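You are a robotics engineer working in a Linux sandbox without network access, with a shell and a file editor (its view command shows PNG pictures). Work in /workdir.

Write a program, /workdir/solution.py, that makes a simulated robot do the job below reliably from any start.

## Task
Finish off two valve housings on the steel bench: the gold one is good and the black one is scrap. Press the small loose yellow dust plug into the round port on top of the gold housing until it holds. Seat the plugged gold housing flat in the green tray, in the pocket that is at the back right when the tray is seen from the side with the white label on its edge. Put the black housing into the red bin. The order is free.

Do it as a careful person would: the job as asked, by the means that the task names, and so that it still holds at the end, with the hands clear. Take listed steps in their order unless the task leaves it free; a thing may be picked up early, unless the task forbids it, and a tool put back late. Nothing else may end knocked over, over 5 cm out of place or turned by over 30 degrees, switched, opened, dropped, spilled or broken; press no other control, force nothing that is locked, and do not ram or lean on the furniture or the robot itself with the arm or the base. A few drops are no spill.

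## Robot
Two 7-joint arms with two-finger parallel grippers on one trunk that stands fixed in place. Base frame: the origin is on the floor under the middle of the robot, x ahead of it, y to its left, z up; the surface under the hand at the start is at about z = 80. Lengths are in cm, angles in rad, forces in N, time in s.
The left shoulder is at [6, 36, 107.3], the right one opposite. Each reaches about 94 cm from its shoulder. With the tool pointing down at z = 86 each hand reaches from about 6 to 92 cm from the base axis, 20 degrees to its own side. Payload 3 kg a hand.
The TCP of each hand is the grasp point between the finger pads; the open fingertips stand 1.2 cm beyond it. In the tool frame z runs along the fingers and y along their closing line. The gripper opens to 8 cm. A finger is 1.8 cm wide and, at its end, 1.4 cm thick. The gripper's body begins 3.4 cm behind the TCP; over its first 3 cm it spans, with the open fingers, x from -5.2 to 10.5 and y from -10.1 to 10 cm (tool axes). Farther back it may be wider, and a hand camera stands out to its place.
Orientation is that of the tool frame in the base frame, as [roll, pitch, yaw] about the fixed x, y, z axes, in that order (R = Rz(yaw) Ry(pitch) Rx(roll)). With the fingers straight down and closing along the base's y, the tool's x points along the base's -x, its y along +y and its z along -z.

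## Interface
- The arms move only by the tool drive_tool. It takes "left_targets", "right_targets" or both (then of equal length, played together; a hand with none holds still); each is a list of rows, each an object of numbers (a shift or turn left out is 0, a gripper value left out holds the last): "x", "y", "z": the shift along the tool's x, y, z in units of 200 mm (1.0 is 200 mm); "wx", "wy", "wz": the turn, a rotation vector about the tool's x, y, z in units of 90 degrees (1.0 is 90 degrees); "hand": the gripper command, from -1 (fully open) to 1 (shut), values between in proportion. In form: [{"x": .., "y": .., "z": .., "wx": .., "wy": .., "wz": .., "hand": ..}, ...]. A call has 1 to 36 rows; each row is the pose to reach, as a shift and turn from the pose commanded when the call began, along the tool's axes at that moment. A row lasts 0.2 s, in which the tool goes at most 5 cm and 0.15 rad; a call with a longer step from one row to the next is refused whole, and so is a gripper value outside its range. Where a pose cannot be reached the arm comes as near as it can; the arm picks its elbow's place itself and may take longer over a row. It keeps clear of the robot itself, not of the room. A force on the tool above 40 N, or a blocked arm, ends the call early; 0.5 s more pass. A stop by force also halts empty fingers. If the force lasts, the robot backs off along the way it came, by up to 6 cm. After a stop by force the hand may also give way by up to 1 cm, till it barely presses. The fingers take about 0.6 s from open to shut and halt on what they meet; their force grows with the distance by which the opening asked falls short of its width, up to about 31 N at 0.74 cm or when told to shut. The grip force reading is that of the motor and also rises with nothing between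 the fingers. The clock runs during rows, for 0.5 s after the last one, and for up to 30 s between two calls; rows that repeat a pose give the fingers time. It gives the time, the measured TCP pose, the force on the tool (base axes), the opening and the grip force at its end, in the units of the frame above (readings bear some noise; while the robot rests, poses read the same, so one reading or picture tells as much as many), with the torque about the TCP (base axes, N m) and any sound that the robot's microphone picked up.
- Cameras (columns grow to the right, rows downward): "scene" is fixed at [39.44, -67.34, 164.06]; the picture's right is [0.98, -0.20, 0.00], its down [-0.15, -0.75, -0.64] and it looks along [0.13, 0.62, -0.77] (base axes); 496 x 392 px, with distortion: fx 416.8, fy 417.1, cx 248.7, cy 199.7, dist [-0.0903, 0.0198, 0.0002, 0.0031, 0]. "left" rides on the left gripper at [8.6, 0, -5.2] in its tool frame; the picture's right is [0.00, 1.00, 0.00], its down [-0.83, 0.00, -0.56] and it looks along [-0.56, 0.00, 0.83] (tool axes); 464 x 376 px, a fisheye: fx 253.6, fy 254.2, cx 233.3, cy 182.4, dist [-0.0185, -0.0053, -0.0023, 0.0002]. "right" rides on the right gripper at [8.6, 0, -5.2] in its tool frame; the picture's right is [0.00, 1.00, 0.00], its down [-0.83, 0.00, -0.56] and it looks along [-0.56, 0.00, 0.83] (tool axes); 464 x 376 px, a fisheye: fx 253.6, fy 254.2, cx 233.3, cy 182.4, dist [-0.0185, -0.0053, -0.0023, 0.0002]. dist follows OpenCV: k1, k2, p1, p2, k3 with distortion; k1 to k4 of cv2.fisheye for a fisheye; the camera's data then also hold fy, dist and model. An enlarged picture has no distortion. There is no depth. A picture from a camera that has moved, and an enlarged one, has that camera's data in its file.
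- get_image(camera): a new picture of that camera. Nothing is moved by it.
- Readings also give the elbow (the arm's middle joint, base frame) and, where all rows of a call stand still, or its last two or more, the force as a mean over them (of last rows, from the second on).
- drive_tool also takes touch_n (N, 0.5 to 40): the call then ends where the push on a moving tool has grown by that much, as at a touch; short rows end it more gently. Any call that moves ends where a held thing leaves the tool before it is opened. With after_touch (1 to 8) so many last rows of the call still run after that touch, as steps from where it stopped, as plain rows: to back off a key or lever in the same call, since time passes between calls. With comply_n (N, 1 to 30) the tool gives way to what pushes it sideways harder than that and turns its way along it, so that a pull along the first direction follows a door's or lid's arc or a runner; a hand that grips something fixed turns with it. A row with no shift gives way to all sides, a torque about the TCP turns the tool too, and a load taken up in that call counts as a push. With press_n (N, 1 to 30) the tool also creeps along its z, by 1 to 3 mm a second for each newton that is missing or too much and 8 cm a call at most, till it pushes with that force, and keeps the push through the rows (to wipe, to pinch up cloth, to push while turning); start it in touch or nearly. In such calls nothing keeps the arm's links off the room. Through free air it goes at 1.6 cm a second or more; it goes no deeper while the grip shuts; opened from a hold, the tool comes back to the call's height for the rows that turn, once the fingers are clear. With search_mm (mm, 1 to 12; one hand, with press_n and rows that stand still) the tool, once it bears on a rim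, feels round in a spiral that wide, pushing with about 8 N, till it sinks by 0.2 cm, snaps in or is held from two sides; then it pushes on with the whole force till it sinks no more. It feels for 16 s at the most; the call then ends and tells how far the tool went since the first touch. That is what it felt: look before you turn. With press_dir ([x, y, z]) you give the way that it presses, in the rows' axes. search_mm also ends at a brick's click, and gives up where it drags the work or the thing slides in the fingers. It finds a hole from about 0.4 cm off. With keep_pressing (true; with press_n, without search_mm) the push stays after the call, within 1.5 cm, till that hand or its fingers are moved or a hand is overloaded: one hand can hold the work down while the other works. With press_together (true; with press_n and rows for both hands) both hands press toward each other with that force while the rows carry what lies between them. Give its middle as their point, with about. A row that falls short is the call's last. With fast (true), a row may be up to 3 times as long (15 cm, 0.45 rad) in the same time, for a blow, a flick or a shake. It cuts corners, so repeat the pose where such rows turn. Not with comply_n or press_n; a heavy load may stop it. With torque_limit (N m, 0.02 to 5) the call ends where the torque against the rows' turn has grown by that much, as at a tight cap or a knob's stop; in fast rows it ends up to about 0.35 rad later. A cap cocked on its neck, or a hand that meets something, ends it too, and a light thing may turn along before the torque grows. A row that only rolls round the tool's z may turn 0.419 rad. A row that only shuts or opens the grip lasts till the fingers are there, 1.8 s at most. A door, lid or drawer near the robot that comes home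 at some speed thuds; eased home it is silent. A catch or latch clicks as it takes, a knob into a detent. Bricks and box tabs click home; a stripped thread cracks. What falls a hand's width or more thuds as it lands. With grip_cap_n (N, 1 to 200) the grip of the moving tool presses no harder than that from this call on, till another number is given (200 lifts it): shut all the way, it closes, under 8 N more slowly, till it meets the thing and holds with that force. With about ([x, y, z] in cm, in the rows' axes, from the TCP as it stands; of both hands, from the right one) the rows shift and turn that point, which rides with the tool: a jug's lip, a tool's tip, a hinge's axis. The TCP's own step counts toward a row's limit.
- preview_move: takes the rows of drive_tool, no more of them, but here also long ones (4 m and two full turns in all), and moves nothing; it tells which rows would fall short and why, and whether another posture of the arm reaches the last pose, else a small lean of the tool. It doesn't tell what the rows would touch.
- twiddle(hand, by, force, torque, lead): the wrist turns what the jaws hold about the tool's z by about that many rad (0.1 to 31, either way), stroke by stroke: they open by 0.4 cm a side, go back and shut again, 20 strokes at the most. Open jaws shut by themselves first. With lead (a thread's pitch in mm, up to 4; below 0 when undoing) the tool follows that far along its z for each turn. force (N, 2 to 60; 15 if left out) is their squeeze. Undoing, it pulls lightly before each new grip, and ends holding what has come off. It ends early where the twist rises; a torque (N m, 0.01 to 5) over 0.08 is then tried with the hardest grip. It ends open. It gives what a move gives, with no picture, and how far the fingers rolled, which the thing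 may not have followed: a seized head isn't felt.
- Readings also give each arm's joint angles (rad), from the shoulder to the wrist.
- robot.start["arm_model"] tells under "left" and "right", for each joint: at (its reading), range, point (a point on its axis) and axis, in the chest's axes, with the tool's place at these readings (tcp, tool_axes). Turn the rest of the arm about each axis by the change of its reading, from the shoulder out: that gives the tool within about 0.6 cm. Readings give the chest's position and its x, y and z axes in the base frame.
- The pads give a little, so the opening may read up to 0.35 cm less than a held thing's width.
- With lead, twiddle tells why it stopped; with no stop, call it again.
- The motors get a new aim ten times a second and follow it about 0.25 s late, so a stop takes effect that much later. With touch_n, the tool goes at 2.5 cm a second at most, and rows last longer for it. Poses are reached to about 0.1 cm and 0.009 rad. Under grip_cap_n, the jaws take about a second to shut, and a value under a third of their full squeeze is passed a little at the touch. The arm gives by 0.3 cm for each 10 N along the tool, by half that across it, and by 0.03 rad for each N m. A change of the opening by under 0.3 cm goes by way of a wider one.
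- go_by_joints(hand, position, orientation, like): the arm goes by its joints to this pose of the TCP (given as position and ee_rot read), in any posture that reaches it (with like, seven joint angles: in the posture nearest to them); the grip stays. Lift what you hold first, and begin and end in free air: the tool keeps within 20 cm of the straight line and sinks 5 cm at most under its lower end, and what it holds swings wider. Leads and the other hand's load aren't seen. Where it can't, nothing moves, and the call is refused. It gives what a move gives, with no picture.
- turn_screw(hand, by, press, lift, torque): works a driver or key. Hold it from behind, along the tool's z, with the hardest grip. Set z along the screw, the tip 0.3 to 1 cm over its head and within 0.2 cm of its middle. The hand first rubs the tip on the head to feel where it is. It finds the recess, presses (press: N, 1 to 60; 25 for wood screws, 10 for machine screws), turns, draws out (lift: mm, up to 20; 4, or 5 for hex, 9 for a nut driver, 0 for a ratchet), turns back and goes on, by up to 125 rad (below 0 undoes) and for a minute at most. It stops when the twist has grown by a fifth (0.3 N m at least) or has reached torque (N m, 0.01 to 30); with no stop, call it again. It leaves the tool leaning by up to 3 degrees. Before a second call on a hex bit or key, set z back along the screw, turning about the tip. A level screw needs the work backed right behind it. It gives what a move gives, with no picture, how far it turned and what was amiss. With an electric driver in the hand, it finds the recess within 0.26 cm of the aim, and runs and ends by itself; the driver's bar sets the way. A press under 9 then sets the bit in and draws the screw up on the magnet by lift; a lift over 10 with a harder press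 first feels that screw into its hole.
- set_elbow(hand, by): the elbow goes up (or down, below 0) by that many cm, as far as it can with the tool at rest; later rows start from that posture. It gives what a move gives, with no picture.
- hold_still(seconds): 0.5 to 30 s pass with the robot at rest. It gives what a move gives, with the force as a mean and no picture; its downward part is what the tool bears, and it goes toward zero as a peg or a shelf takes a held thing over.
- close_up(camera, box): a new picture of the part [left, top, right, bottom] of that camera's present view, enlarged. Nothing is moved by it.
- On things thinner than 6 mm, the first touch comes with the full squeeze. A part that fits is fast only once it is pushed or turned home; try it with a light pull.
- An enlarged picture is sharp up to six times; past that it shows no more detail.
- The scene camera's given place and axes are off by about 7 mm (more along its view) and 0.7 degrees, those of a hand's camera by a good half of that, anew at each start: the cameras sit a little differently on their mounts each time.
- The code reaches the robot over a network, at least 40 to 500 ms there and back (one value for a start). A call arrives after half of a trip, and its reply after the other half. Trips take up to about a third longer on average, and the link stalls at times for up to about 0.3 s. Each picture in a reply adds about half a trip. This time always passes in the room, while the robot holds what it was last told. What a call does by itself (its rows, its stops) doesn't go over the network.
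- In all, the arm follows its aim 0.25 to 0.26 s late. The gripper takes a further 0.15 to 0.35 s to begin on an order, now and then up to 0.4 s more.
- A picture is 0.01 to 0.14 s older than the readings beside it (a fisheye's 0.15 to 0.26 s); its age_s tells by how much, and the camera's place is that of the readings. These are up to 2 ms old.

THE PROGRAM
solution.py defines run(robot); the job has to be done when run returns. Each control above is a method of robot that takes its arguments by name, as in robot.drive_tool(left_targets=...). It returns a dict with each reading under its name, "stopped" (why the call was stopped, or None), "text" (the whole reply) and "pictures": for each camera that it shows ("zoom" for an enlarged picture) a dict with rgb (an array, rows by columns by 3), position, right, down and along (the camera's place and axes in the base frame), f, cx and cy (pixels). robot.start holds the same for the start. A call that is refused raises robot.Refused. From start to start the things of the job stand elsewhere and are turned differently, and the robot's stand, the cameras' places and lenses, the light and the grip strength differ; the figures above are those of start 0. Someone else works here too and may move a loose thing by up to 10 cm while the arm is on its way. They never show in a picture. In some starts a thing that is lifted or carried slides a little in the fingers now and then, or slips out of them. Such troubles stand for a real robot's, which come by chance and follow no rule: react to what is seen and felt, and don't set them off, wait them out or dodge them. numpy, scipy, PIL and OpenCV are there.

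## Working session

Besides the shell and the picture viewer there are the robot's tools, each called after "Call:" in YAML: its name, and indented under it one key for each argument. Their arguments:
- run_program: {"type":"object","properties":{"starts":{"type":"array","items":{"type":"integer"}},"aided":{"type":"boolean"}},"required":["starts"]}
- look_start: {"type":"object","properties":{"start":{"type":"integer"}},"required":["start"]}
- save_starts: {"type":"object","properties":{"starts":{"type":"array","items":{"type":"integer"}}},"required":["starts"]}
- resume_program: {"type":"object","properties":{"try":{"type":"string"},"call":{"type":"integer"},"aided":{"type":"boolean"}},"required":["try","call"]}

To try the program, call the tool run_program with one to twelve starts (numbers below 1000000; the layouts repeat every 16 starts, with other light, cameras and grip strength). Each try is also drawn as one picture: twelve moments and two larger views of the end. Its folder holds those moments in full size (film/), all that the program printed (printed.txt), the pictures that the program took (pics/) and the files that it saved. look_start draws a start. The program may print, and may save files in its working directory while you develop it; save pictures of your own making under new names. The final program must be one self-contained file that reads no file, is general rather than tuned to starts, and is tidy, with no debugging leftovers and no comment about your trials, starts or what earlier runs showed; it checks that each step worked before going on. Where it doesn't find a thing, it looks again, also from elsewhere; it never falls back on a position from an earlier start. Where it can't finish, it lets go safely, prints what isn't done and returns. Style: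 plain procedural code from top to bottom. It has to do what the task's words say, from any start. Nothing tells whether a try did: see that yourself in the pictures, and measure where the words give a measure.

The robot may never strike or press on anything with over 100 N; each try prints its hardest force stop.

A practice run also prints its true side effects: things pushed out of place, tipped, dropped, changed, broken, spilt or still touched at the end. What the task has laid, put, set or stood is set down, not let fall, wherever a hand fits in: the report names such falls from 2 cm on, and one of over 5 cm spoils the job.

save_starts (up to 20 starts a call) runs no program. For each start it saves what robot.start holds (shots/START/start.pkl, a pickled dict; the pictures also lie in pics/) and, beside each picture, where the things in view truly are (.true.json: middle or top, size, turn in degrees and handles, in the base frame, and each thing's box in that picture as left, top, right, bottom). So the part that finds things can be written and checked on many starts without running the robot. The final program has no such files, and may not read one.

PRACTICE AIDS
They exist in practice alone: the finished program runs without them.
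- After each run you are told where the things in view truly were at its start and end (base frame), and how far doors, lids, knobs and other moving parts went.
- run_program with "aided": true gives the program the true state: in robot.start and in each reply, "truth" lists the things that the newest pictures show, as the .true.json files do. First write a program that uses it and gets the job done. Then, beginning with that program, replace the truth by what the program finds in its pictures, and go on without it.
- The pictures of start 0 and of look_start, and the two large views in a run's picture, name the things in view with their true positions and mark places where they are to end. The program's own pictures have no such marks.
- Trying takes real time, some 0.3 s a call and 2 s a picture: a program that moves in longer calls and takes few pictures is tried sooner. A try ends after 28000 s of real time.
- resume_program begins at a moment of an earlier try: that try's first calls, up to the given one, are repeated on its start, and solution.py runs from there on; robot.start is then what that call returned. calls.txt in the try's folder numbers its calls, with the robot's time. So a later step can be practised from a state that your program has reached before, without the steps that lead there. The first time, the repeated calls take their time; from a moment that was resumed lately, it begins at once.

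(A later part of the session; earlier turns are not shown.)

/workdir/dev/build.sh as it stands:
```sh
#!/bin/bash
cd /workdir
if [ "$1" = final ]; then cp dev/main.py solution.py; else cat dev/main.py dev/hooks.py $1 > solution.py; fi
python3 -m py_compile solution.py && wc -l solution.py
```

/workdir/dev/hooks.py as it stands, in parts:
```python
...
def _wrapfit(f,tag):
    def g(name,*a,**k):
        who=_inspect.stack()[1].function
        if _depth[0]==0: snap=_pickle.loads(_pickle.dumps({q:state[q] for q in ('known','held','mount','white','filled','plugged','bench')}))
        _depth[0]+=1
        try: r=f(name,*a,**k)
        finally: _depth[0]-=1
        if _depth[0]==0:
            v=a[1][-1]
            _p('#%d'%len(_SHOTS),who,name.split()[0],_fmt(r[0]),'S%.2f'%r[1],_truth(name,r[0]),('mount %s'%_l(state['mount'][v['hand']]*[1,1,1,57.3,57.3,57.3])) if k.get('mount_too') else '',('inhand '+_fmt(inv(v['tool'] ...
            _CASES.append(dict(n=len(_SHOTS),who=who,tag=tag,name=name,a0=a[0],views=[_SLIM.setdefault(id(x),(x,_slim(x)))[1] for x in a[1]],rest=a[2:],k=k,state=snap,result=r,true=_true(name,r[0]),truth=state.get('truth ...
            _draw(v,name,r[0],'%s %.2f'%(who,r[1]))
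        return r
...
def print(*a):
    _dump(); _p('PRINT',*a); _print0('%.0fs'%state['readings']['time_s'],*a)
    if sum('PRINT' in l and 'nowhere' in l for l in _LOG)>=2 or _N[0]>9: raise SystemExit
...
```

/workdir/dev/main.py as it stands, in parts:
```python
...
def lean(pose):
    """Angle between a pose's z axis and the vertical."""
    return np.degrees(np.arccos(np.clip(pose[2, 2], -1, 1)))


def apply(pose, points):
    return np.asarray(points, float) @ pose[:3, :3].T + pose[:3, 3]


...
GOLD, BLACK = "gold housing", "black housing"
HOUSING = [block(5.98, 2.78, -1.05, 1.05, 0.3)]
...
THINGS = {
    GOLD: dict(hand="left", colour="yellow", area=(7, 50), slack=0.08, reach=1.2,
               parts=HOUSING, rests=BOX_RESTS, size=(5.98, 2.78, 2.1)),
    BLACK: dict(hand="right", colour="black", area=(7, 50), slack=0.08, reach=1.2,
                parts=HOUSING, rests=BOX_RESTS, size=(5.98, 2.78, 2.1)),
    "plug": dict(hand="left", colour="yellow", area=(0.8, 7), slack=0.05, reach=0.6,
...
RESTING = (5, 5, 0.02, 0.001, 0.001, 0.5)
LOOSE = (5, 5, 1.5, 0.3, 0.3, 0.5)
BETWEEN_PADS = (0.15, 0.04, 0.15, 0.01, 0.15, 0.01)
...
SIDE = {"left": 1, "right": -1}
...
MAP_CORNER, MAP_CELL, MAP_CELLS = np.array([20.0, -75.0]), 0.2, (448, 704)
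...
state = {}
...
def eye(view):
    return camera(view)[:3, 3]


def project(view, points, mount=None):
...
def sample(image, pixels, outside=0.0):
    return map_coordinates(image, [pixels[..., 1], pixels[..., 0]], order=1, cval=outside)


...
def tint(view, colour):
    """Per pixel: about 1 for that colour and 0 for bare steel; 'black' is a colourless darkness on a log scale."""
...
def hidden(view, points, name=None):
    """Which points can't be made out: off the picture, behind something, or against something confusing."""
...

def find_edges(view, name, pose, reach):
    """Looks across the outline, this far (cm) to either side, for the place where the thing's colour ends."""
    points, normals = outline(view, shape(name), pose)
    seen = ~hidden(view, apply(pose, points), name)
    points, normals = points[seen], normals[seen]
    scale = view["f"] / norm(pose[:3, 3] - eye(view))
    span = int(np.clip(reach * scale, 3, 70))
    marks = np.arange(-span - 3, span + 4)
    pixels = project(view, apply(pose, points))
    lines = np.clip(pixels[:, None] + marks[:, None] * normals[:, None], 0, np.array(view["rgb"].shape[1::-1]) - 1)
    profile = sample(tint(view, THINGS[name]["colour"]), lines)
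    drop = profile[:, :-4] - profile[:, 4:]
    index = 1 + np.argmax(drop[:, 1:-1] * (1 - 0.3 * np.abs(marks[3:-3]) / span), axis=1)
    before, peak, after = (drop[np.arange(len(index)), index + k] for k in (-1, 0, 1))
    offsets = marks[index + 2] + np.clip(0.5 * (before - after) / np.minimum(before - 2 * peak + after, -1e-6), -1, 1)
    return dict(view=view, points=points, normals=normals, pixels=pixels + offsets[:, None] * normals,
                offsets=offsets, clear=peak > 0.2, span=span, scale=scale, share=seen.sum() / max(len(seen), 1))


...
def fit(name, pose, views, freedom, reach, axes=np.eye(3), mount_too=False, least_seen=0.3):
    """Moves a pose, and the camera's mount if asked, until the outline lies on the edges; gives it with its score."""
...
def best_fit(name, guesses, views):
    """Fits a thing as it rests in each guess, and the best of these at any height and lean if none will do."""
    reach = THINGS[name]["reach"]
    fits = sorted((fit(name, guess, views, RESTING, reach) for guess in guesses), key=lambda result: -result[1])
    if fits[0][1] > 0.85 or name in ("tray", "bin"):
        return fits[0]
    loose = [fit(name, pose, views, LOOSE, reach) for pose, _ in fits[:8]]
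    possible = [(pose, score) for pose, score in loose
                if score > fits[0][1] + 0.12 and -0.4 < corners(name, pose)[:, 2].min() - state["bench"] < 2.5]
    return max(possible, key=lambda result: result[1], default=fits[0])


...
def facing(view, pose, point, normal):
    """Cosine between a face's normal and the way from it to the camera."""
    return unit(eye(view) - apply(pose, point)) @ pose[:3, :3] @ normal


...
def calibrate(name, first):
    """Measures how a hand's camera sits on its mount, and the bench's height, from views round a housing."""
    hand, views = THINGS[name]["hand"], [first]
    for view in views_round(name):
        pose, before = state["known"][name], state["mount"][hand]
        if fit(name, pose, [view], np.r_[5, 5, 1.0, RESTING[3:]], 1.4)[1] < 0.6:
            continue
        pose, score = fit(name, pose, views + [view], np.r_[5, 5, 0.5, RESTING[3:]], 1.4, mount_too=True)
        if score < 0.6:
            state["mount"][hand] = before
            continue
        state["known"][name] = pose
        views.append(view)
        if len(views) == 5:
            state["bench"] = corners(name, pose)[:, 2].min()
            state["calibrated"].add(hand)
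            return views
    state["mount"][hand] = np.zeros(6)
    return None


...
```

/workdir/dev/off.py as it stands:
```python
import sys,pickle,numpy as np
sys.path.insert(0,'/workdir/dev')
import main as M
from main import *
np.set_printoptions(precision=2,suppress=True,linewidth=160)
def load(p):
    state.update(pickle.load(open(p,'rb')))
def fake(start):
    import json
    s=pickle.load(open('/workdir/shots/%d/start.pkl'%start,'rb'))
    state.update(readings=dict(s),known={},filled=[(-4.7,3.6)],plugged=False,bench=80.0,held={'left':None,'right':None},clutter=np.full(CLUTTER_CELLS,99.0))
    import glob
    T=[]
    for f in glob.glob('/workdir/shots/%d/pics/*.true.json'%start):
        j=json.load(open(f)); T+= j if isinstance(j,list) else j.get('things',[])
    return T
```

```bash
cd /workdir; cp dev/main.py dev/main_v2a.py; awk '$1>=95' runs/018_start0/log.txt | cut -c1-190 | grep -v " set_opening " 
```

```text
   95   l travel 20 [59.5 9.9 91.3 -105.1 9.8 0] w 8.01 F [0 0 0] j [-0.4 0.9 -1.1]
   95 #24 calibrate gold [65.03 8.06 81.58][83 0 0] S0.89 err[0.2 -0.1 0.5] T(-96.0,0)  
   95 #25 calibrate gold [64.91 8.21 80.86][84 0 0] S0.76 err[0.1 0 -0.2] T(-96.0,0) mount [0.22 -0.35 0.3 0.18 -0.27 -0.35] 
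   98   l travel 13 [62.2 7.6 94.2 -165.5 28.1 0.2] w 8.01 F [-1 0 0] j [-0.9 0.5 -1.7]
   98 #26 calibrate gold [64.93 8.26 80.78][84 0 0] S0.70 err[0.1 0.1 -0.3] T(-96.0,0)  
   98 #27 calibrate gold [64.92 8.22 80.94][84 0 0] S0.77 err[0.1 0 -0.2] T(-96.0,0) mount [0.26 -0.3 0.25 0.2 -0.32 -0.52] 
  104   l travel 20 [56 9.6 110.6 -27.4 17.1 0.2] w 8.01 F [0 0 0] j [0 1.6 0]
  105   l travel 6 [55.1 9.9 114 0.1 14.9 -0.2] w 8.01 F [0 0 -1] j [0.1 1.6 0.5]
  105 #28 spot plug [54.07 18.03 80.92][1 0 0] S0.97 err[0.1 0 -0.1] T(-90.0,0)  
  109   l travel 10 [54 25.5 93.8 -30.6 -9.8 0] w 8.01 F [0 0 0] j [0.1 0.5 -0.4]
  109 #29 measure plug [54.1 18.03 80.95][-3 0 0] S0.93 err[0.1 0 -0.1] T(-90.0,0)  
  114   l travel 9 [54.2 18.1 86.8 4.9 -0.2 -0.1] w 3.59 F [0 -1 0] j [0 0.5 0.5]
  114 #30 confirm plug [54.09 18.06 80.92][-10 0 0] S0.91 err[0.1 0.1 -0.1] T(-90.0,0)  
  115   l pick_up 3 [54 18.1 85.7 -1.9 -0.2 -0.1] w 3.59 F [0 0 0] j [0 0.5 0.4]
  118   l feel 10 [54.1 17.9 82.4 -1.9 -0.2 -0.1] w 3.59 F [0 -1 0] j [-0.1 0.4 0.4]
  118 #31 confirm plug [54.17 18.08 80.92][-8 0 0] S0.85 err[0.2 0.1 -0.1] T(-90.0,0)  
  120   l settle 3 [54.2 18 82.1 0.4 -0.3 -0.1] w 3.59 F [2 0 -1] j [-0.1 0.4 0.4]
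  123   l squeeze 4 [54.2 18 82.1 0.4 -0.3 -0.1] w 1.42 F [-1 0 0] j [-0.1 0.4 0.4]
  125   l rise 4 [54.2 18 84.6 0.4 -0.3 -0.1] w 1.42 F [1 0 0] j [0 0.5 0.4]
  127   l travel 9 [64.9 9.5 86.2 12 -0.4 -0.3] w 1.42 F [0 0 0] j [0 0.7 0.7]
  127 #32 confirm gold [64.9 8.25 80.98][-96 0 0] S1.00 err[0.1 0.1 -0.1] T(-96.0,0)  
  127 #33 measure_load plug [64.79 9.52 85.18][4 0 1] S1.00 err[0.1 0 -0.1] T(-79.0,2)  inhand [0.09 0.04 1.07][-172 0 -179]
  129   l press_plug 3 [64.8 9.6 85.3 12 -0.3 0.8] w 1.42 F [0 0 1] j [0 0.7 0.6]
  130   l settle 3 [65 9.5 84.5 12 -0.3 0.8] w 1.41 F [0 0 0] j [0 0.7 0.6]
  131   l settle 3 [65 9.6 84.5 12 -0.3 0.8] w 1.41 F [0 0 0] j [0 0.7 0.6]
  134   l press_plug 5 [65 9.5 83.8 12 -0.7 0.9] w 1.18 F [0 0 2] j [0 0.7 0.6] !! the left tool went since the first touch: [0.02, -0.02, -0.04] !! heard: snap !! stopped in row 5 (left han
  134 #34 confirm gold [64.95 8.27 80.97][-96 0 0] S1.00 err[0.1 0.1 -0.1] T(-97.0,1)  
  135   l plug_holds 3 [65.1 9.5 84.4 12 -0.7 0.9] w 1.18 F [1 1 0] j [0 0.7 0.6]
  135 #35 plug_holds gold [65 8.28 81.68][-97 -1 3] S0.96 err[0 0.1 -0.1] T(-97.0,2)  
  138   l feel 9 [65 9.6 83.8 12 -0.7 0.9] w 1.18 F [0 0 1] j [0 0.7 0.6] !! stopped in row 9 (left hand): the force on the tool changed by as much as was asked; the commanded pose now lies 
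  140   l rise 4 [65 9.4 88.8 12 -0.7 0.9] w 2.76 F [0 -1 -1] j [0 0.8 0.6]
  145   l travel 9 [55 9.9 113.7 0.3 15 0.1] w 8.01 F [-1 0 0] j [0.1 1.6 0.4]
  145 #36 spot tray [76.29 10 80.68][88 0 0] S0.90 err[0.1 0 -0.1] T(-92.0,0)  
  145 #37 spot gold [65 8.21 80.94][-98 0 0] S1.00 err[0.1 0 -0.2] T(-97.0,0)  
  150   l travel 11 [65.2 15.5 94 -35 -10.1 0.2] w 8.01 F [-1 0 -1] j [0 0.6 -0.3]
  150 #38 measure gold [65 8.21 80.95][-96 0 0] S1.00 err[0.1 0 -0.1] T(-97.0,0)  
  154   l travel 7 [64.7 8.3 86.7 -6.4 -14.2 0.1] w 8.01 F [0 1 0] j [-0.1 0.4 0.4]
  154 #39 confirm gold [65.02 8.24 80.99][-96 0 0] S1.00 err[0.1 0 -0.1] T(-97.0,0)  
  156   l pick_up 3 [64.8 8.4 85.8 -6.4 -14.2 0.2] w 8.01 F [0 0 1] j [-0.1 0.4 0.4]
  158   l feel 10 [64.8 8.3 82.8 -6.4 -14.2 0.1] w 8.01 F [-1 0 -1] j [-0.1 0.3 0.5]
  158 #40 confirm gold [65.01 8.27 81.01][-97 0 0] S0.88 err[0.1 0.1 -0.1] T(-97.0,0)  
  160   l settle 3 [64.8 8.3 82.4 -6.4 -14.2 0.1] w 8.01 F [0 1 0] j [-0.1 0.3 0.5]
  163   l squeeze 4 [64.8 8.3 82.4 -6.4 -14.2 0.1] w 5.96 F [0 1 0] j [-0.1 0.3 0.5]
  165   l rise 4 [64.9 8.2 85 -6.4 -14.2 0.2] w 5.96 F [0 0 -1] j [-0.1 0.4 0.5]
  167   l travel 10 [79.5 5.2 85.3 -1.6 -14.2 -0.1] w 0.01 F [0 -1 -1] j [-0.1 0.7 0.4] !! stopped in row 10 (left hand): the held thing left the tool; the commanded pose is now the measured
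  167 PRINT Could not seat the gold housing in the tray this time: the gold housing slipped out of the fingers
  170   l rise 4 [79.6 5.2 90.2 -1.6 -14.2 -0.1] w 1.62 F [0 0 0] j [-0.1 0.8 0.4]
  175   l travel 11 [55.1 9.9 114.2 0 15.1 0] w 7.99 F [-1 0 0] j [0.1 1.6 0.4]
  175 #41 spot tray [76.31 9.99 80.69][88 0 0] S0.90 err[0.1 0 -0.1] T(-92.0,0)  
  175 #42 spot gold [72.65 6.38 82.3][-96 5 -2] S0.89 err[0 0 -0.1] T(-94.0,9)  
  181   l travel 10 [73 13.6 95.2 -34.2 -9.8 0] w 7.99 F [0 -1 0] j [0 0.8 -0.3]
  181 #43 measure gold [72.7 6.45 82.27][-94 8 -1] S0.91 err[0.1 0 -0.1] T(-94.0,9)  
  186   l travel 12 [72.8 6.5 88.1 -93.8 1.2 0.8] w 5.16 F [0 0 0] j [-0.2 1 -1.1]
  186 #44 confirm gold [72.72 6.49 82.29][-94 8 -1] S1.00 err[0.1 0.1 -0.1] T(-94.0,9)  
  188   l pick_up 3 [72.8 6.6 87.2 -93.8 1.2 0.8] w 5.16 F [0 0 1] j [-0.2 1 -1.1]
  190   l feel 10 [72.6 6.5 84.1 -93.8 1.2 0.8] w 5.16 F [0 0 0] j [-0.2 0.9 -1.1]
  190 #45 confirm gold [72.74 6.46 82.25][-94 8 -1] S1.00 err[0.1 0.1 -0.2] T(-94.0,9)  
  192   l settle 3 [72.7 6.4 83.6 -93.8 1.2 0.8] w 5.16 F [0 0 0] j [-0.2 0.9 -1.1]
  195   l squeeze 4 [72.7 6.4 83.6 -93.8 1.2 0.8] w 2.74 F [0 0 0] j [-0.2 0.9 -1.1]
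  196   l rise 4 [72.6 6.5 86.1 -93.8 1.2 0.8] w 2.74 F [-1 0 0] j [-0.2 1 -1.1]
  198   l travel 6 [79.7 5.4 85 -91.9 -6.9 0.2] w 2.74 F [0 -1 -1] j [-0.1 1.1 -1.2]
  198 #46 confirm tray [76.33 10 80.67][-92 0 0] S1.00 err[0.1 0 -0.1] T(-92.0,0)  
  198 #47 measure_load gold [79.72 5.21 83.72][-94 -3 0] S0.91 err[0.1 0 0] T(-92.0,1)  inhand [-0.05 0.05 1.25][-178 -3 180]
  200   l settle 3 [79.6 5.3 84.2 -90.6 -3.6 0.1] w 2.74 F [-1 0 -1] j [-0.1 1.1 -1.2]
  202   l feel 14 [79.7 5.4 83.3 -90.4 -3.6 0.1] w 2.74 F [0 0 -1] j [-0.1 1.1 -1.2] !! stopped in row 9 (left hand): the force on the tool changed by as much as was asked; the commanded pos
  205   l rise 4 [80 5.2 88.5 -90.4 -3.6 0.1] w 4.37 F [0 -1 0] j [-0.1 1.2 -1.2]
  211   l travel 17 [54.9 9.8 113.8 0 14.9 0] w 7.98 F [0 0 1] j [0.1 1.6 0.4]
  211 #48 spot gold [80.59 4.94 80.94][-90 0 0] S0.85 err[0.9 -0.2 -1] T(-90.0,0)  
  217   l travel 11 [80.9 12.4 94 -32.5 -9.7 -0.2] w 7.98 F [-1 0 0] j [0 0.9 -0.3]
  217 #49 measure gold [79.81 5.13 81.82][-90 0 -1] S1.00 err[0.1 0 -0.1] T(-90.0,0)  
  222   l travel 15 [45.9 39.7 116.1 0.1 0 -0.2] w 7.98 F [0 1 0] j [-0.1 1.3 0]
  222 PRINT The job is done.
  222 REAL 130 CPU 20
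```

```bash
cd /workdir; grep -v "^ *[0-9]*   [lr] " runs/018_start1/log.txt | cut -c1-160 | awk '$1>=60 && $1<=300'
```

```text
   61 #27 calibrate black [52.22 0.18 80.79][1 0 0] S1.00 err[0.2 0.1 -0.3] T(1.0,0)  
   61 #28 calibrate black [52.04 0.02 80.88][1 0 0] S0.82 err[0 -0.1 -0.2] T(1.0,0) mount [-0.12 0.01 -0.29 -0.18 -0.18 0.24] 
   66 #29 calibrate black [51.99 -0.01 80.95][1 0 0] S0.92 err[0 -0.1 -0.1] T(1.0,0)  
   66 #30 calibrate black [52.02 -0.03 81.04][1 0 0] S0.82 err[0 -0.1 -0.1] T(1.0,0) mount [-0.09 0.09 -0.38 -0.08 -0.31 -0.05] 
   70 #31 calibrate black [52 -0.02 81.02][2 0 0] S0.96 err[0 -0.1 -0.1] T(1.0,0)  
   70 #32 calibrate black [52.02 -0.02 80.98][1 0 0] S0.82 err[0 -0.1 -0.1] T(1.0,0) mount [-0.11 0.05 -0.33 -0.12 -0.26 0.04] 
   80 #33 confirm black [52.08 0.03 80.94][1 0 0] S1.00 err[0.1 -0.1 -0.2] T(1.0,0)  
   85 #34 confirm black [52.11 0.05 80.98][1 0 0] S1.00 err[0.1 -0.1 -0.1] T(1.0,0)  
   96 #35 confirm bin [51.72 -34.27 86.15][-161 0 0] S0.95 err[0.3 -0.1 0] T(-160.0,0)  
  114 #36 confirm bin [51.35 -34.3 86.19][-160 0 0] S1.00 err[0 -0.1 0] T(-160.0,0)  
  120 #37 spot gold [61.01 7.17 83.42][1 74 -103] S0.72 err[-2.3 -0.4 2.3] T(12.0,0)  
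  120 #38 spot gold [72.46 -8.39 81.33][84 0 90] S0.47 err[9.2 -16 0.2] T(12.0,0)  
  125 #39 calibrate gold [63.77 4.46 77.84][8 74 -103] S0.34 err[0.5 -3.1 -3.3] T(12.0,0)  
  129 #40 calibrate gold [61.65 6.87 83.23][-1 74 -103] S0.47 err[-1.6 -0.7 2.1] T(12.0,0)  
  134 #41 calibrate gold [62.67 5.02 75.35][5 74 -103] S0.57 err[-0.6 -2.6 -5.7] T(12.0,0)  
  138 #42 calibrate gold [61.02 7.1 83.48][0 74 -103] S0.30 err[-2.3 -0.5 2.4] T(12.0,0)  
  141 #43 calibrate gold [60.48 7.41 83.12][-4 74 -103] S0.22 err[-2.8 -0.2 2] T(12.0,0)  
  150 #44 calibrate gold [61.53 7.22 82.57][2 74 -103] S0.34 err[-1.8 -0.4 1.5] T(12.0,0)  
  154 #45 spot gold [61.13 6.73 82.92][109 90 94] S0.61 err[-2.2 -0.9 1.8] T(12.0,0)  
  154 #46 spot gold [72.31 -8.55 80.98][84 0 0] S0.41 err[9 -16.1 -0.1] T(12.0,0)  
  158 #47 calibrate gold [61.99 6.86 82.41][104 90 87] S0.22 err[-1.3 -0.7 1.3] T(12.0,0)  
  162 #48 calibrate gold [62.59 7.26 78.35][30 90 17] S0.78 err[-0.7 -0.3 -2.8] T(12.0,0)  
  162 #49 calibrate gold [62.46 6.3 80.54][85 90 72] S0.79 err[-0.8 -1.3 -0.6] T(12.0,0) mount [-0.29 0.74 -1.94 0.69 -1.15 -0.36] 
  167 #50 calibrate gold [63.64 3.79 72.8][68 90 55] S0.38 err[0.3 -3.8 -8.3] T(12.0,0)  
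  171 #51 calibrate gold [62.46 6.44 80.54][84 90 72] S0.05 err[-0.8 -1.2 -0.6] T(12.0,0)  
  177 #52 calibrate gold [65.02 7.05 82.64][80 90 72] S0.18 err[1.7 -0.5 1.5] T(12.0,0)  
  188 #53 calibrate gold [68.85 11.34 73.31][64 90 53] S0.35 err[5.6 3.7 -7.8] T(12.0,0)  
  201 #54 spot gold [72.43 -8.08 81.32][84 0 90] S0.47 err[9.1 -15.7 0.2] T(12.0,0)  
  201 #55 spot gold [77.23 16.52 82.92][-76 90 -112] S0.20 err[-2.8 1.9 1] T(-92.0,0)  
  205 #56 spot gold [72.47 -8.36 81.33][84 0 90] S0.47 err[9.2 -16 0.2] T(12.0,0)  
  205 PRINT Could not press the plug into the gold housing this time: the gold housing is nowhere to be seen
  205 #57 spot gold [63.48 7.44 80.97][12 0 0] S0.60 err[0.2 -0.2 -0.1] T(12.0,0)  
  205 #58 spot gold [72.45 -8.38 81.33][84 0 90] S0.47 err[9.2 -16 0.2] T(12.0,0)  
  210 #59 spot gold [62.96 7.24 80.98][14 0 0] S0.61 err[-0.3 -0.4 -0.1] T(12.0,0)  
  210 #60 spot gold [71.06 -8.49 81.94][75 12 65] S0.48 err[7.8 -16.1 0.8] T(12.0,0)  
  215 #61 calibrate gold [63.89 7.02 80.29][12 0 0] S0.89 err[0.6 -0.6 -0.8] T(12.0,0)  
  215 #62 calibrate gold [62.9 7.77 80.57][13 0 0] S0.84 err[-0.4 0.2 -0.5] T(12.0,0) mount [-0.05 -0.67 -1.11 0.05 0.14 0.04] 
  219 #63 calibrate gold [62.94 7.12 80.65][12 0 0] S1.00 err[-0.4 -0.5 -0.4] T(12.0,0)  
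  219 #64 calibrate gold [63.41 7.47 80.55][12 0 0] S0.87 err[0.1 -0.1 -0.5] T(12.0,0) mount [-0.09 -0.16 -0.73 0.12 0.39 0.76] 
  224 #65 calibrate gold [63.32 7.64 80.73][12 0 0] S1.00 err[0 0 -0.4] T(12.0,0)  
  224 #66 calibrate gold [63.44 7.55 80.89][12 0 0] S0.93 err[0.1 0 -0.2] T(12.0,0) mount [0.13 -0.02 -0.98 0.03 0.11 0.28] 
  228 #67 calibrate gold [63.48 7.6 81.05][12 0 0] S1.00 err[0.2 0 0] T(12.0,0)  
  228 #68 calibrate gold [63.45 7.57 80.95][12 0 0] S0.92 err[0.2 0 -0.2] T(12.0,0) mount [0.18 -0.03 -0.98 -0.06 0.05 0.14] 
  236 #69 spot plug [54.16 17.94 80.93][12 0 0] S1.00 err[0.2 -0.1 -0.1] T(-90.0,0)  
  240 #70 measure plug [54.14 17.94 80.9][16 0 0] S0.91 err[0.1 -0.1 -0.1] T(-90.0,0)  
  253 #71 confirm plug [54.15 18.02 80.9][19 0 0] S1.00 err[0.2 0 -0.1] T(-90.0,0)  
  258 #72 confirm plug [54.18 18 80.92][16 0 0] S0.94 err[0.2 0 -0.1] T(-90.0,0)  
  273 #73 confirm gold [63.31 7.54 80.99][12 0 0] S0.96 err[0 -0.1 -0.1] T(12.0,0)  
  273 #74 measure_load plug [62.26 7.02 85.2][-48 -2 3] S1.00 err[0.1 -0.1 -0.2] T(-147.0,6)  inhand [0.49 0.02 1.7][53 -11 166]
  280 #75 confirm gold [63.1 7.54 81.05][11 0 0] S0.86 err[-0.1 -0.1 0] T(11.0,2)  
  281 #76 plug_holds gold [63.18 7.57 81.71][11 -4 -1] S0.86 err[-0.1 -0.2 -0.1] T(11.0,3)  
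  295 #77 spot tray [76.4 9.89 80.71][88 0 0] S0.91 err[0.2 -0.1 -0.1] T(-92.0,0)  
  295 #78 spot gold [63.44 7.55 80.94][11 0 0] S0.72 err[0.1 0 -0.2] T(12.0,0)  
  295 #79 spot gold [71.69 -7.79 83.2][86 -3 1] S0.62 err[8.4 -15.4 2.1] T(12.0,0)  
```

View /workdir/runs/018_start1/sheet1.jpg

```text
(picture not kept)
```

```bash
cd /workdir/dev; cat > cases.py <<'EOF'
from off import *
import glob,copy
def cases(pattern):
    for f in sorted(glob.glob('/workdir/runs/%s/cases.pkl'%pattern)):
        C=pickle.load(open(f,'rb')); done={}
        for c in C:
            c['run']=f.split('/')[-2]
            for v in c['views']:
                if v['rgb'].ndim==1: v['rgb']=cv2.imdecode(v['rgb'],1).astype(np.float32)/c['state']['white'][v['hand']]
        last=C[-1]['state'] if C else None
        for c in C:
            c['final']=last
            yield c
def enter(c):
    state.update(copy.deepcopy(c['state']))
    state.setdefault('clutter',np.zeros(MAP_CELLS,np.float32))
    for v in c['views']: v['tints']={}
EOF
cat > t5.py <<'EOF'
from cases import *
rows={GOLD:[],BLACK:[]}
for c in cases('01[58]_*'):
    if c['name'] not in rows or c['true'] is None: continue
    pose,s=c['result']
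    if s<0.6 or norm(pose[:3,3]-c['true']['centre'])>0.4: continue
    enter(c); v=c['views'][-1]
    for ax,h in ((0,2.99),(1,1.39)):
        for sg in (1,-1):
            n=np.eye(3)[ax]*sg; f=facing(v,pose,n*h,n)
            if f<0.06: continue
            o=1-ax
            P=np.array([n*h+np.eye(3)[o]*a+(0,0,b) for a in np.linspace(-1,1,9) for b in (-.5,0,.5)])
            W=apply(pose,P)
            if hidden(v,W,c['name']).any(): continue
            col=THINGS[c['name']]['colour']
            t=np.median(sample(tint(v,col),project(v,W)))
            top=np.median(sample(tint(v,col),project(v,apply(pose,P*(1,1,0)-n*.3+(0,0,1.05)))))
            out=np.median(sample(tint(v,col),project(v,apply(pose,P*(1,1,0)+n*.4+(0,0,-1.05)))))
            rows[c['name']].append((f,top,t,out))
for k,r in rows.items():
    r=np.array(r); print(k)
    for a,b in zip([.06,.1,.15,.2,.25,.3,.35,.4,.5],[.1,.15,.2,.25,.3,.35,.4,.5,1]):
        m=r[(r[:,0]>=a)&(r[:,0]<b)]
        if len(m): print(a,len(m),'top,side,out',m[:,1:].mean(0),'frac',np.percentile((m[:,2]-m[:,3])/(m[:,1]-m[:,3]),[10,50,90]))
EOF
python3 t5.py
```

```text
gold housing
0.06 12 top,side,out [1.   0.35 0.03] frac [0.15 0.29 0.39]
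0.1 3 top,side,out [0.73 0.08 0.01] frac [0.01 0.01 0.28]
0.15 1 top,side,out [0.85 0.83 0.23] frac [0.98 0.98 0.98]
0.2 1 top,side,out [1.   0.94 0.25] frac [0.92 0.92 0.92]
0.25 3 top,side,out [0.88 0.44 0.01] frac [0.18 0.52 0.63]
0.3 16 top,side,out [0.95 0.58 0.03] frac [0.27 0.65 0.68]
0.35 10 top,side,out [1.01 0.69 0.06] frac [0.65 0.66 0.67]
0.4 18 top,side,out [0.99 0.82 0.21] frac [0.71 0.76 0.86]
0.5 12 top,side,out [0.97 1.01 0.14] frac [0.92 1.01 1.21]
black housing
0.1 2 top,side,out [1.84 1.21 0.38] frac [0.53 0.57 0.61]
0.15 7 top,side,out [1.73 1.37 0.44] frac [0.47 0.81 0.96]
0.25 3 top,side,out [1.47 1.77 1.01] frac [1.7  5.91 5.98]
0.3 5 top,side,out [2.14 1.7  0.86] frac [0.61 0.68 0.68]
0.35 5 top,side,out [2.22 1.93 0.95] frac [0.72 0.79 0.8 ]
0.5 12 top,side,out [2.24 2.33 1.37] frac [0.89 1.13 1.68]
```

```bash
cd /workdir; python3 - <<'EOF'
p='dev/main.py'; s=open(p).read()
def rep(a,b,n=1):
    global s
    assert s.count(a)==n,(s.count(a),a)
    s=s.replace(a,b)
rep('''def find_edges(view, name, pose, reach):''','''def glancing(view, pose, points):
    """Which points on a housing belong only to faces that are seen so flatly that they mirror the bench."""
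    sight = apply(inv(pose), eye(view)) - points
    on_face = np.abs(points) > HOUSING[0].max(axis=0) - 0.31
    cosines = (on_face * np.sign(points) * sight).max(axis=1) / norm(sight, axis=1)
    return (cosines > 0.03) & (cosines < 0.3)


def find_edges(view, name, pose, reach):''')
rep('''    seen = ~hidden(view, apply(pose, points), name)
    points, normals''','''    seen = ~hidden(view, apply(pose, points), name)
    if name == GOLD:
        seen &= ~glancing(view, pose, points)
    points, normals''')
rep('''    reach = THINGS[name]["reach"]
    fits = sorted((fit(name, guess, views, RESTING, reach) for guess in guesses), key=lambda result: -result[1])
''','''    reach = THINGS[name]["reach"]
    freedom = LEVEL if name in (GOLD, BLACK) and views[0]["hand"] not in state["calibrated"] else RESTING
    fits = sorted((fit(name, guess, views, freedom, reach) for guess in guesses), key=lambda result: -result[1])
''')
rep('''LOOSE = (5,''','''LEVEL = (5, 5, 0.6, 0.001, 0.001, 0.5)
LOOSE = (5,''')
rep('''np.r_[5, 5, 1.0, RESTING[3:]], 1.4)''','''LEVEL, 1.4)''')
rep('''np.r_[5, 5, 0.5, RESTING[3:]], 1.4''','''LEVEL, 1.4''')
open(p,'w').write(s)
p='dev/hooks.py'; s=open(p).read()
rep("'plugged','bench')","'plugged','bench','calibrated')")
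open(p,'w').write(s)
p='dev/cases.py'; s=open(p).read()
rep("    state.setdefault(","    state['calibrated']=c['state'].get('calibrated',{h for h in SIDE if c['state']['mount'][h].any()})\n    state.setdefault(")
open(p,'w').write(s)
EOF
cd dev; cat > t6.py <<'EOF'
from cases import *
import sys
pat=sys.argv[1]; names=sys.argv[2].split(','); whos=sys.argv[3].split(',') if len(sys.argv)>3 else None
for c in cases(pat):
    if c['name'].split()[0] not in names or (whos and c['who'] not in whos): continue
    enter(c)
    r=(best_fit if c['tag']=='best' else fit)(c['name'],c['a0'],c['views'],*c['rest'],**c['k'])
    t=c['true']['centre'] if c['true'] else np.zeros(3)
    print(c['run'],c['n'],c['who'],c['name'][:5],'old %.2f'%c['result'][1],c['result'][0][:3,3]-t,'%3.0f'%lean(c['result'][0]),'new %.2f'%r[1],r[0][:3,3]-t,'%3.0f'%lean(r[0]))
EOF
python3 t6.py '018_*' gold spot,measure,confirm
```

```text
018_start0 2 spot gold  old 1.00 [ 0.55 -0.06 -0.04]   0 new 1.00 [ 0.47 -0.05  0.14]   0
018_start0 19 spot gold  old 1.00 [ 0.56 -0.04 -0.04]   0 new 1.00 [ 0.51 -0.03  0.08]   0
018_start0 32 confirm gold  old 1.00 [ 0.1   0.05 -0.12]   0 new 1.00 [ 0.1   0.05 -0.12]   0
018_start0 34 confirm gold  old 1.00 [ 0.05  0.07 -0.13]   0 new 1.00 [ 0.05  0.07 -0.13]   0
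018_start0 37 spot gold  old 1.00 [ 0.1   0.01 -0.16]   0 new 1.00 [ 0.09  0.01 -0.17]   0
018_start0 38 measure gold  old 1.00 [ 0.1   0.01 -0.15]   0 new 1.00 [ 0.1   0.01 -0.15]   0
018_start0 39 confirm gold  old 1.00 [ 0.12  0.04 -0.11]   0 new 1.00 [ 0.12  0.04 -0.11]   0
018_start0 40 confirm gold  old 0.88 [ 0.11  0.07 -0.09]   0 new 0.99 [ 0.13  0.06 -0.11]   0
018_start0 42 spot gold  old 0.89 [ 0.05 -0.02 -0.1 ]   5 new 0.98 [-0.15  0.08  0.24]   9
018_start0 43 measure gold  old 0.91 [ 0.1   0.05 -0.13]   8 new 0.99 [ 0.1   0.04 -0.14]   8
018_start0 44 confirm gold  old 1.00 [ 0.12  0.09 -0.11]   8 new 1.00 [ 0.12  0.09 -0.11]   8
018_start0 45 confirm gold  old 1.00 [ 0.14  0.06 -0.15]   8 new 1.00 [ 0.14  0.06 -0.15]   8
018_start0 48 spot gold  old 0.85 [ 0.89 -0.16 -0.96]   0 new 0.90 [ 0.89 -0.16 -0.96]   0
018_start0 49 measure gold  old 1.00 [ 0.11  0.03 -0.08]   1 new 1.00 [ 0.11  0.03 -0.08]   0
018_start1 2 spot gold  old 0.57 [ 0.15 -0.17 -0.06]   0 new 1.00 [ 0.39 -0.26 -0.85]   0
018_start1 3 spot gold  old 0.47 [  9.11 -15.94   0.29]  90 new 0.48 [  9.2  -16.07   0.14]  90
018_start1 37 spot gold  old 0.72 [-2.29 -0.43  2.32]  94 new 1.00 [ 0.42 -0.26 -0.86]   0
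018_start1 38 spot gold  old 0.47 [  9.16 -15.99   0.23]  90 new 0.48 [  9.25 -16.12   0.06]  90
018_start1 45 spot gold  old 0.61 [-2.17 -0.87  1.82]  90 new 0.70 [-1.31 -0.57 -0.08]  90
018_start1 46 spot gold  old 0.41 [  9.01 -16.15  -0.12]   0 new 0.63 [  7.51 -15.88   1.46]  35
018_start1 54 spot gold  old 0.47 [  9.13 -15.68   0.22]  90 new 0.48 [  9.05 -15.35   0.51]   0
018_start1 55 spot gold  old 0.20 [-2.77  1.92  1.02]  90 new 0.20 [-3.22  2.06  1.49]  90
018_start1 56 spot gold  old 0.47 [  9.17 -15.96   0.23]  90 new 0.47 [  9.25 -16.08   0.08]  90
018_start1 57 spot gold  old 0.60 [ 0.18 -0.16 -0.13]   0 new 1.00 [ 0.4  -0.26 -0.89]   0
018_start1 58 spot gold  old 0.47 [  9.15 -15.98   0.23]  90 new 0.48 [  9.27 -16.12   0.02]  90
018_start1 59 spot gold  old 0.61 [-0.34 -0.36 -0.12]   0 new 0.70 [-1.31 -0.56 -0.12]  90
018_start1 60 spot gold  old 0.48 [  7.76 -16.09   0.84]  66 new 0.45 [  8.4  -16.23   0.57]  92
018_start1 73 confirm gold  old 0.96 [ 0.01 -0.06 -0.11]   0 new 1.00 [ 0.18 -0.02 -0.1 ]   0
018_start1 75 confirm gold  old 0.86 [-0.1  -0.06 -0.05]   0 new 1.00 [ 0.2  -0.01 -0.04]   0
018_start1 78 spot gold  old 0.72 [ 0.14 -0.05 -0.16]   0 new 1.00 [ 0.14 -0.04 -0.16]   0
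018_start1 79 spot gold  old 0.62 [  8.39 -15.39   2.1 ]   3 new 0.54 [  9.31 -16.35   0.18]  90
018_start1 80 measure gold  old 0.72 [ 0.14 -0.04 -0.18]   0 new 0.99 [ 0.14 -0.04 -0.18]   0
018_start1 81 measure gold  old 0.73 [ 0.14 -0.05 -0.19]   0 new 0.99 [ 0.14 -0.04 -0.18]   0
018_start1 82 confirm gold  old 0.86 [ 0.11 -0.   -0.18]   0 new 1.00 [ 0.14  0.   -0.14]   0
018_start1 83 confirm gold  old 0.84 [ 0.16 -0.01 -0.12]   0 new 1.00 [ 0.18 -0.01 -0.11]   0
018_start1 86 spot gold  old 0.85 [ 0.99 -0.34 -0.95]   0 new 0.85 [ 0.99 -0.34 -0.95]   0
018_start1 87 measure gold  old 1.00 [ 0.21 -0.14 -0.13]   1 new 1.00 [ 0.21 -0.14 -0.14]   0
```

```bash
cd /workdir; dev/build.sh; cat > dev/sum.sh <<'EOF'
#!/bin/bash
# summary of runs
for d in /workdir/runs/$1; do echo "== $(basename $d) $(tail -1 $d/log.txt)"; grep -h "PRINT\|thud\|left the tool\|40 N\|blocked" $d/log.txt | cut -c1-170; done
EOF
chmod +x dev/sum.sh
```

```text
1371 solution.py
```

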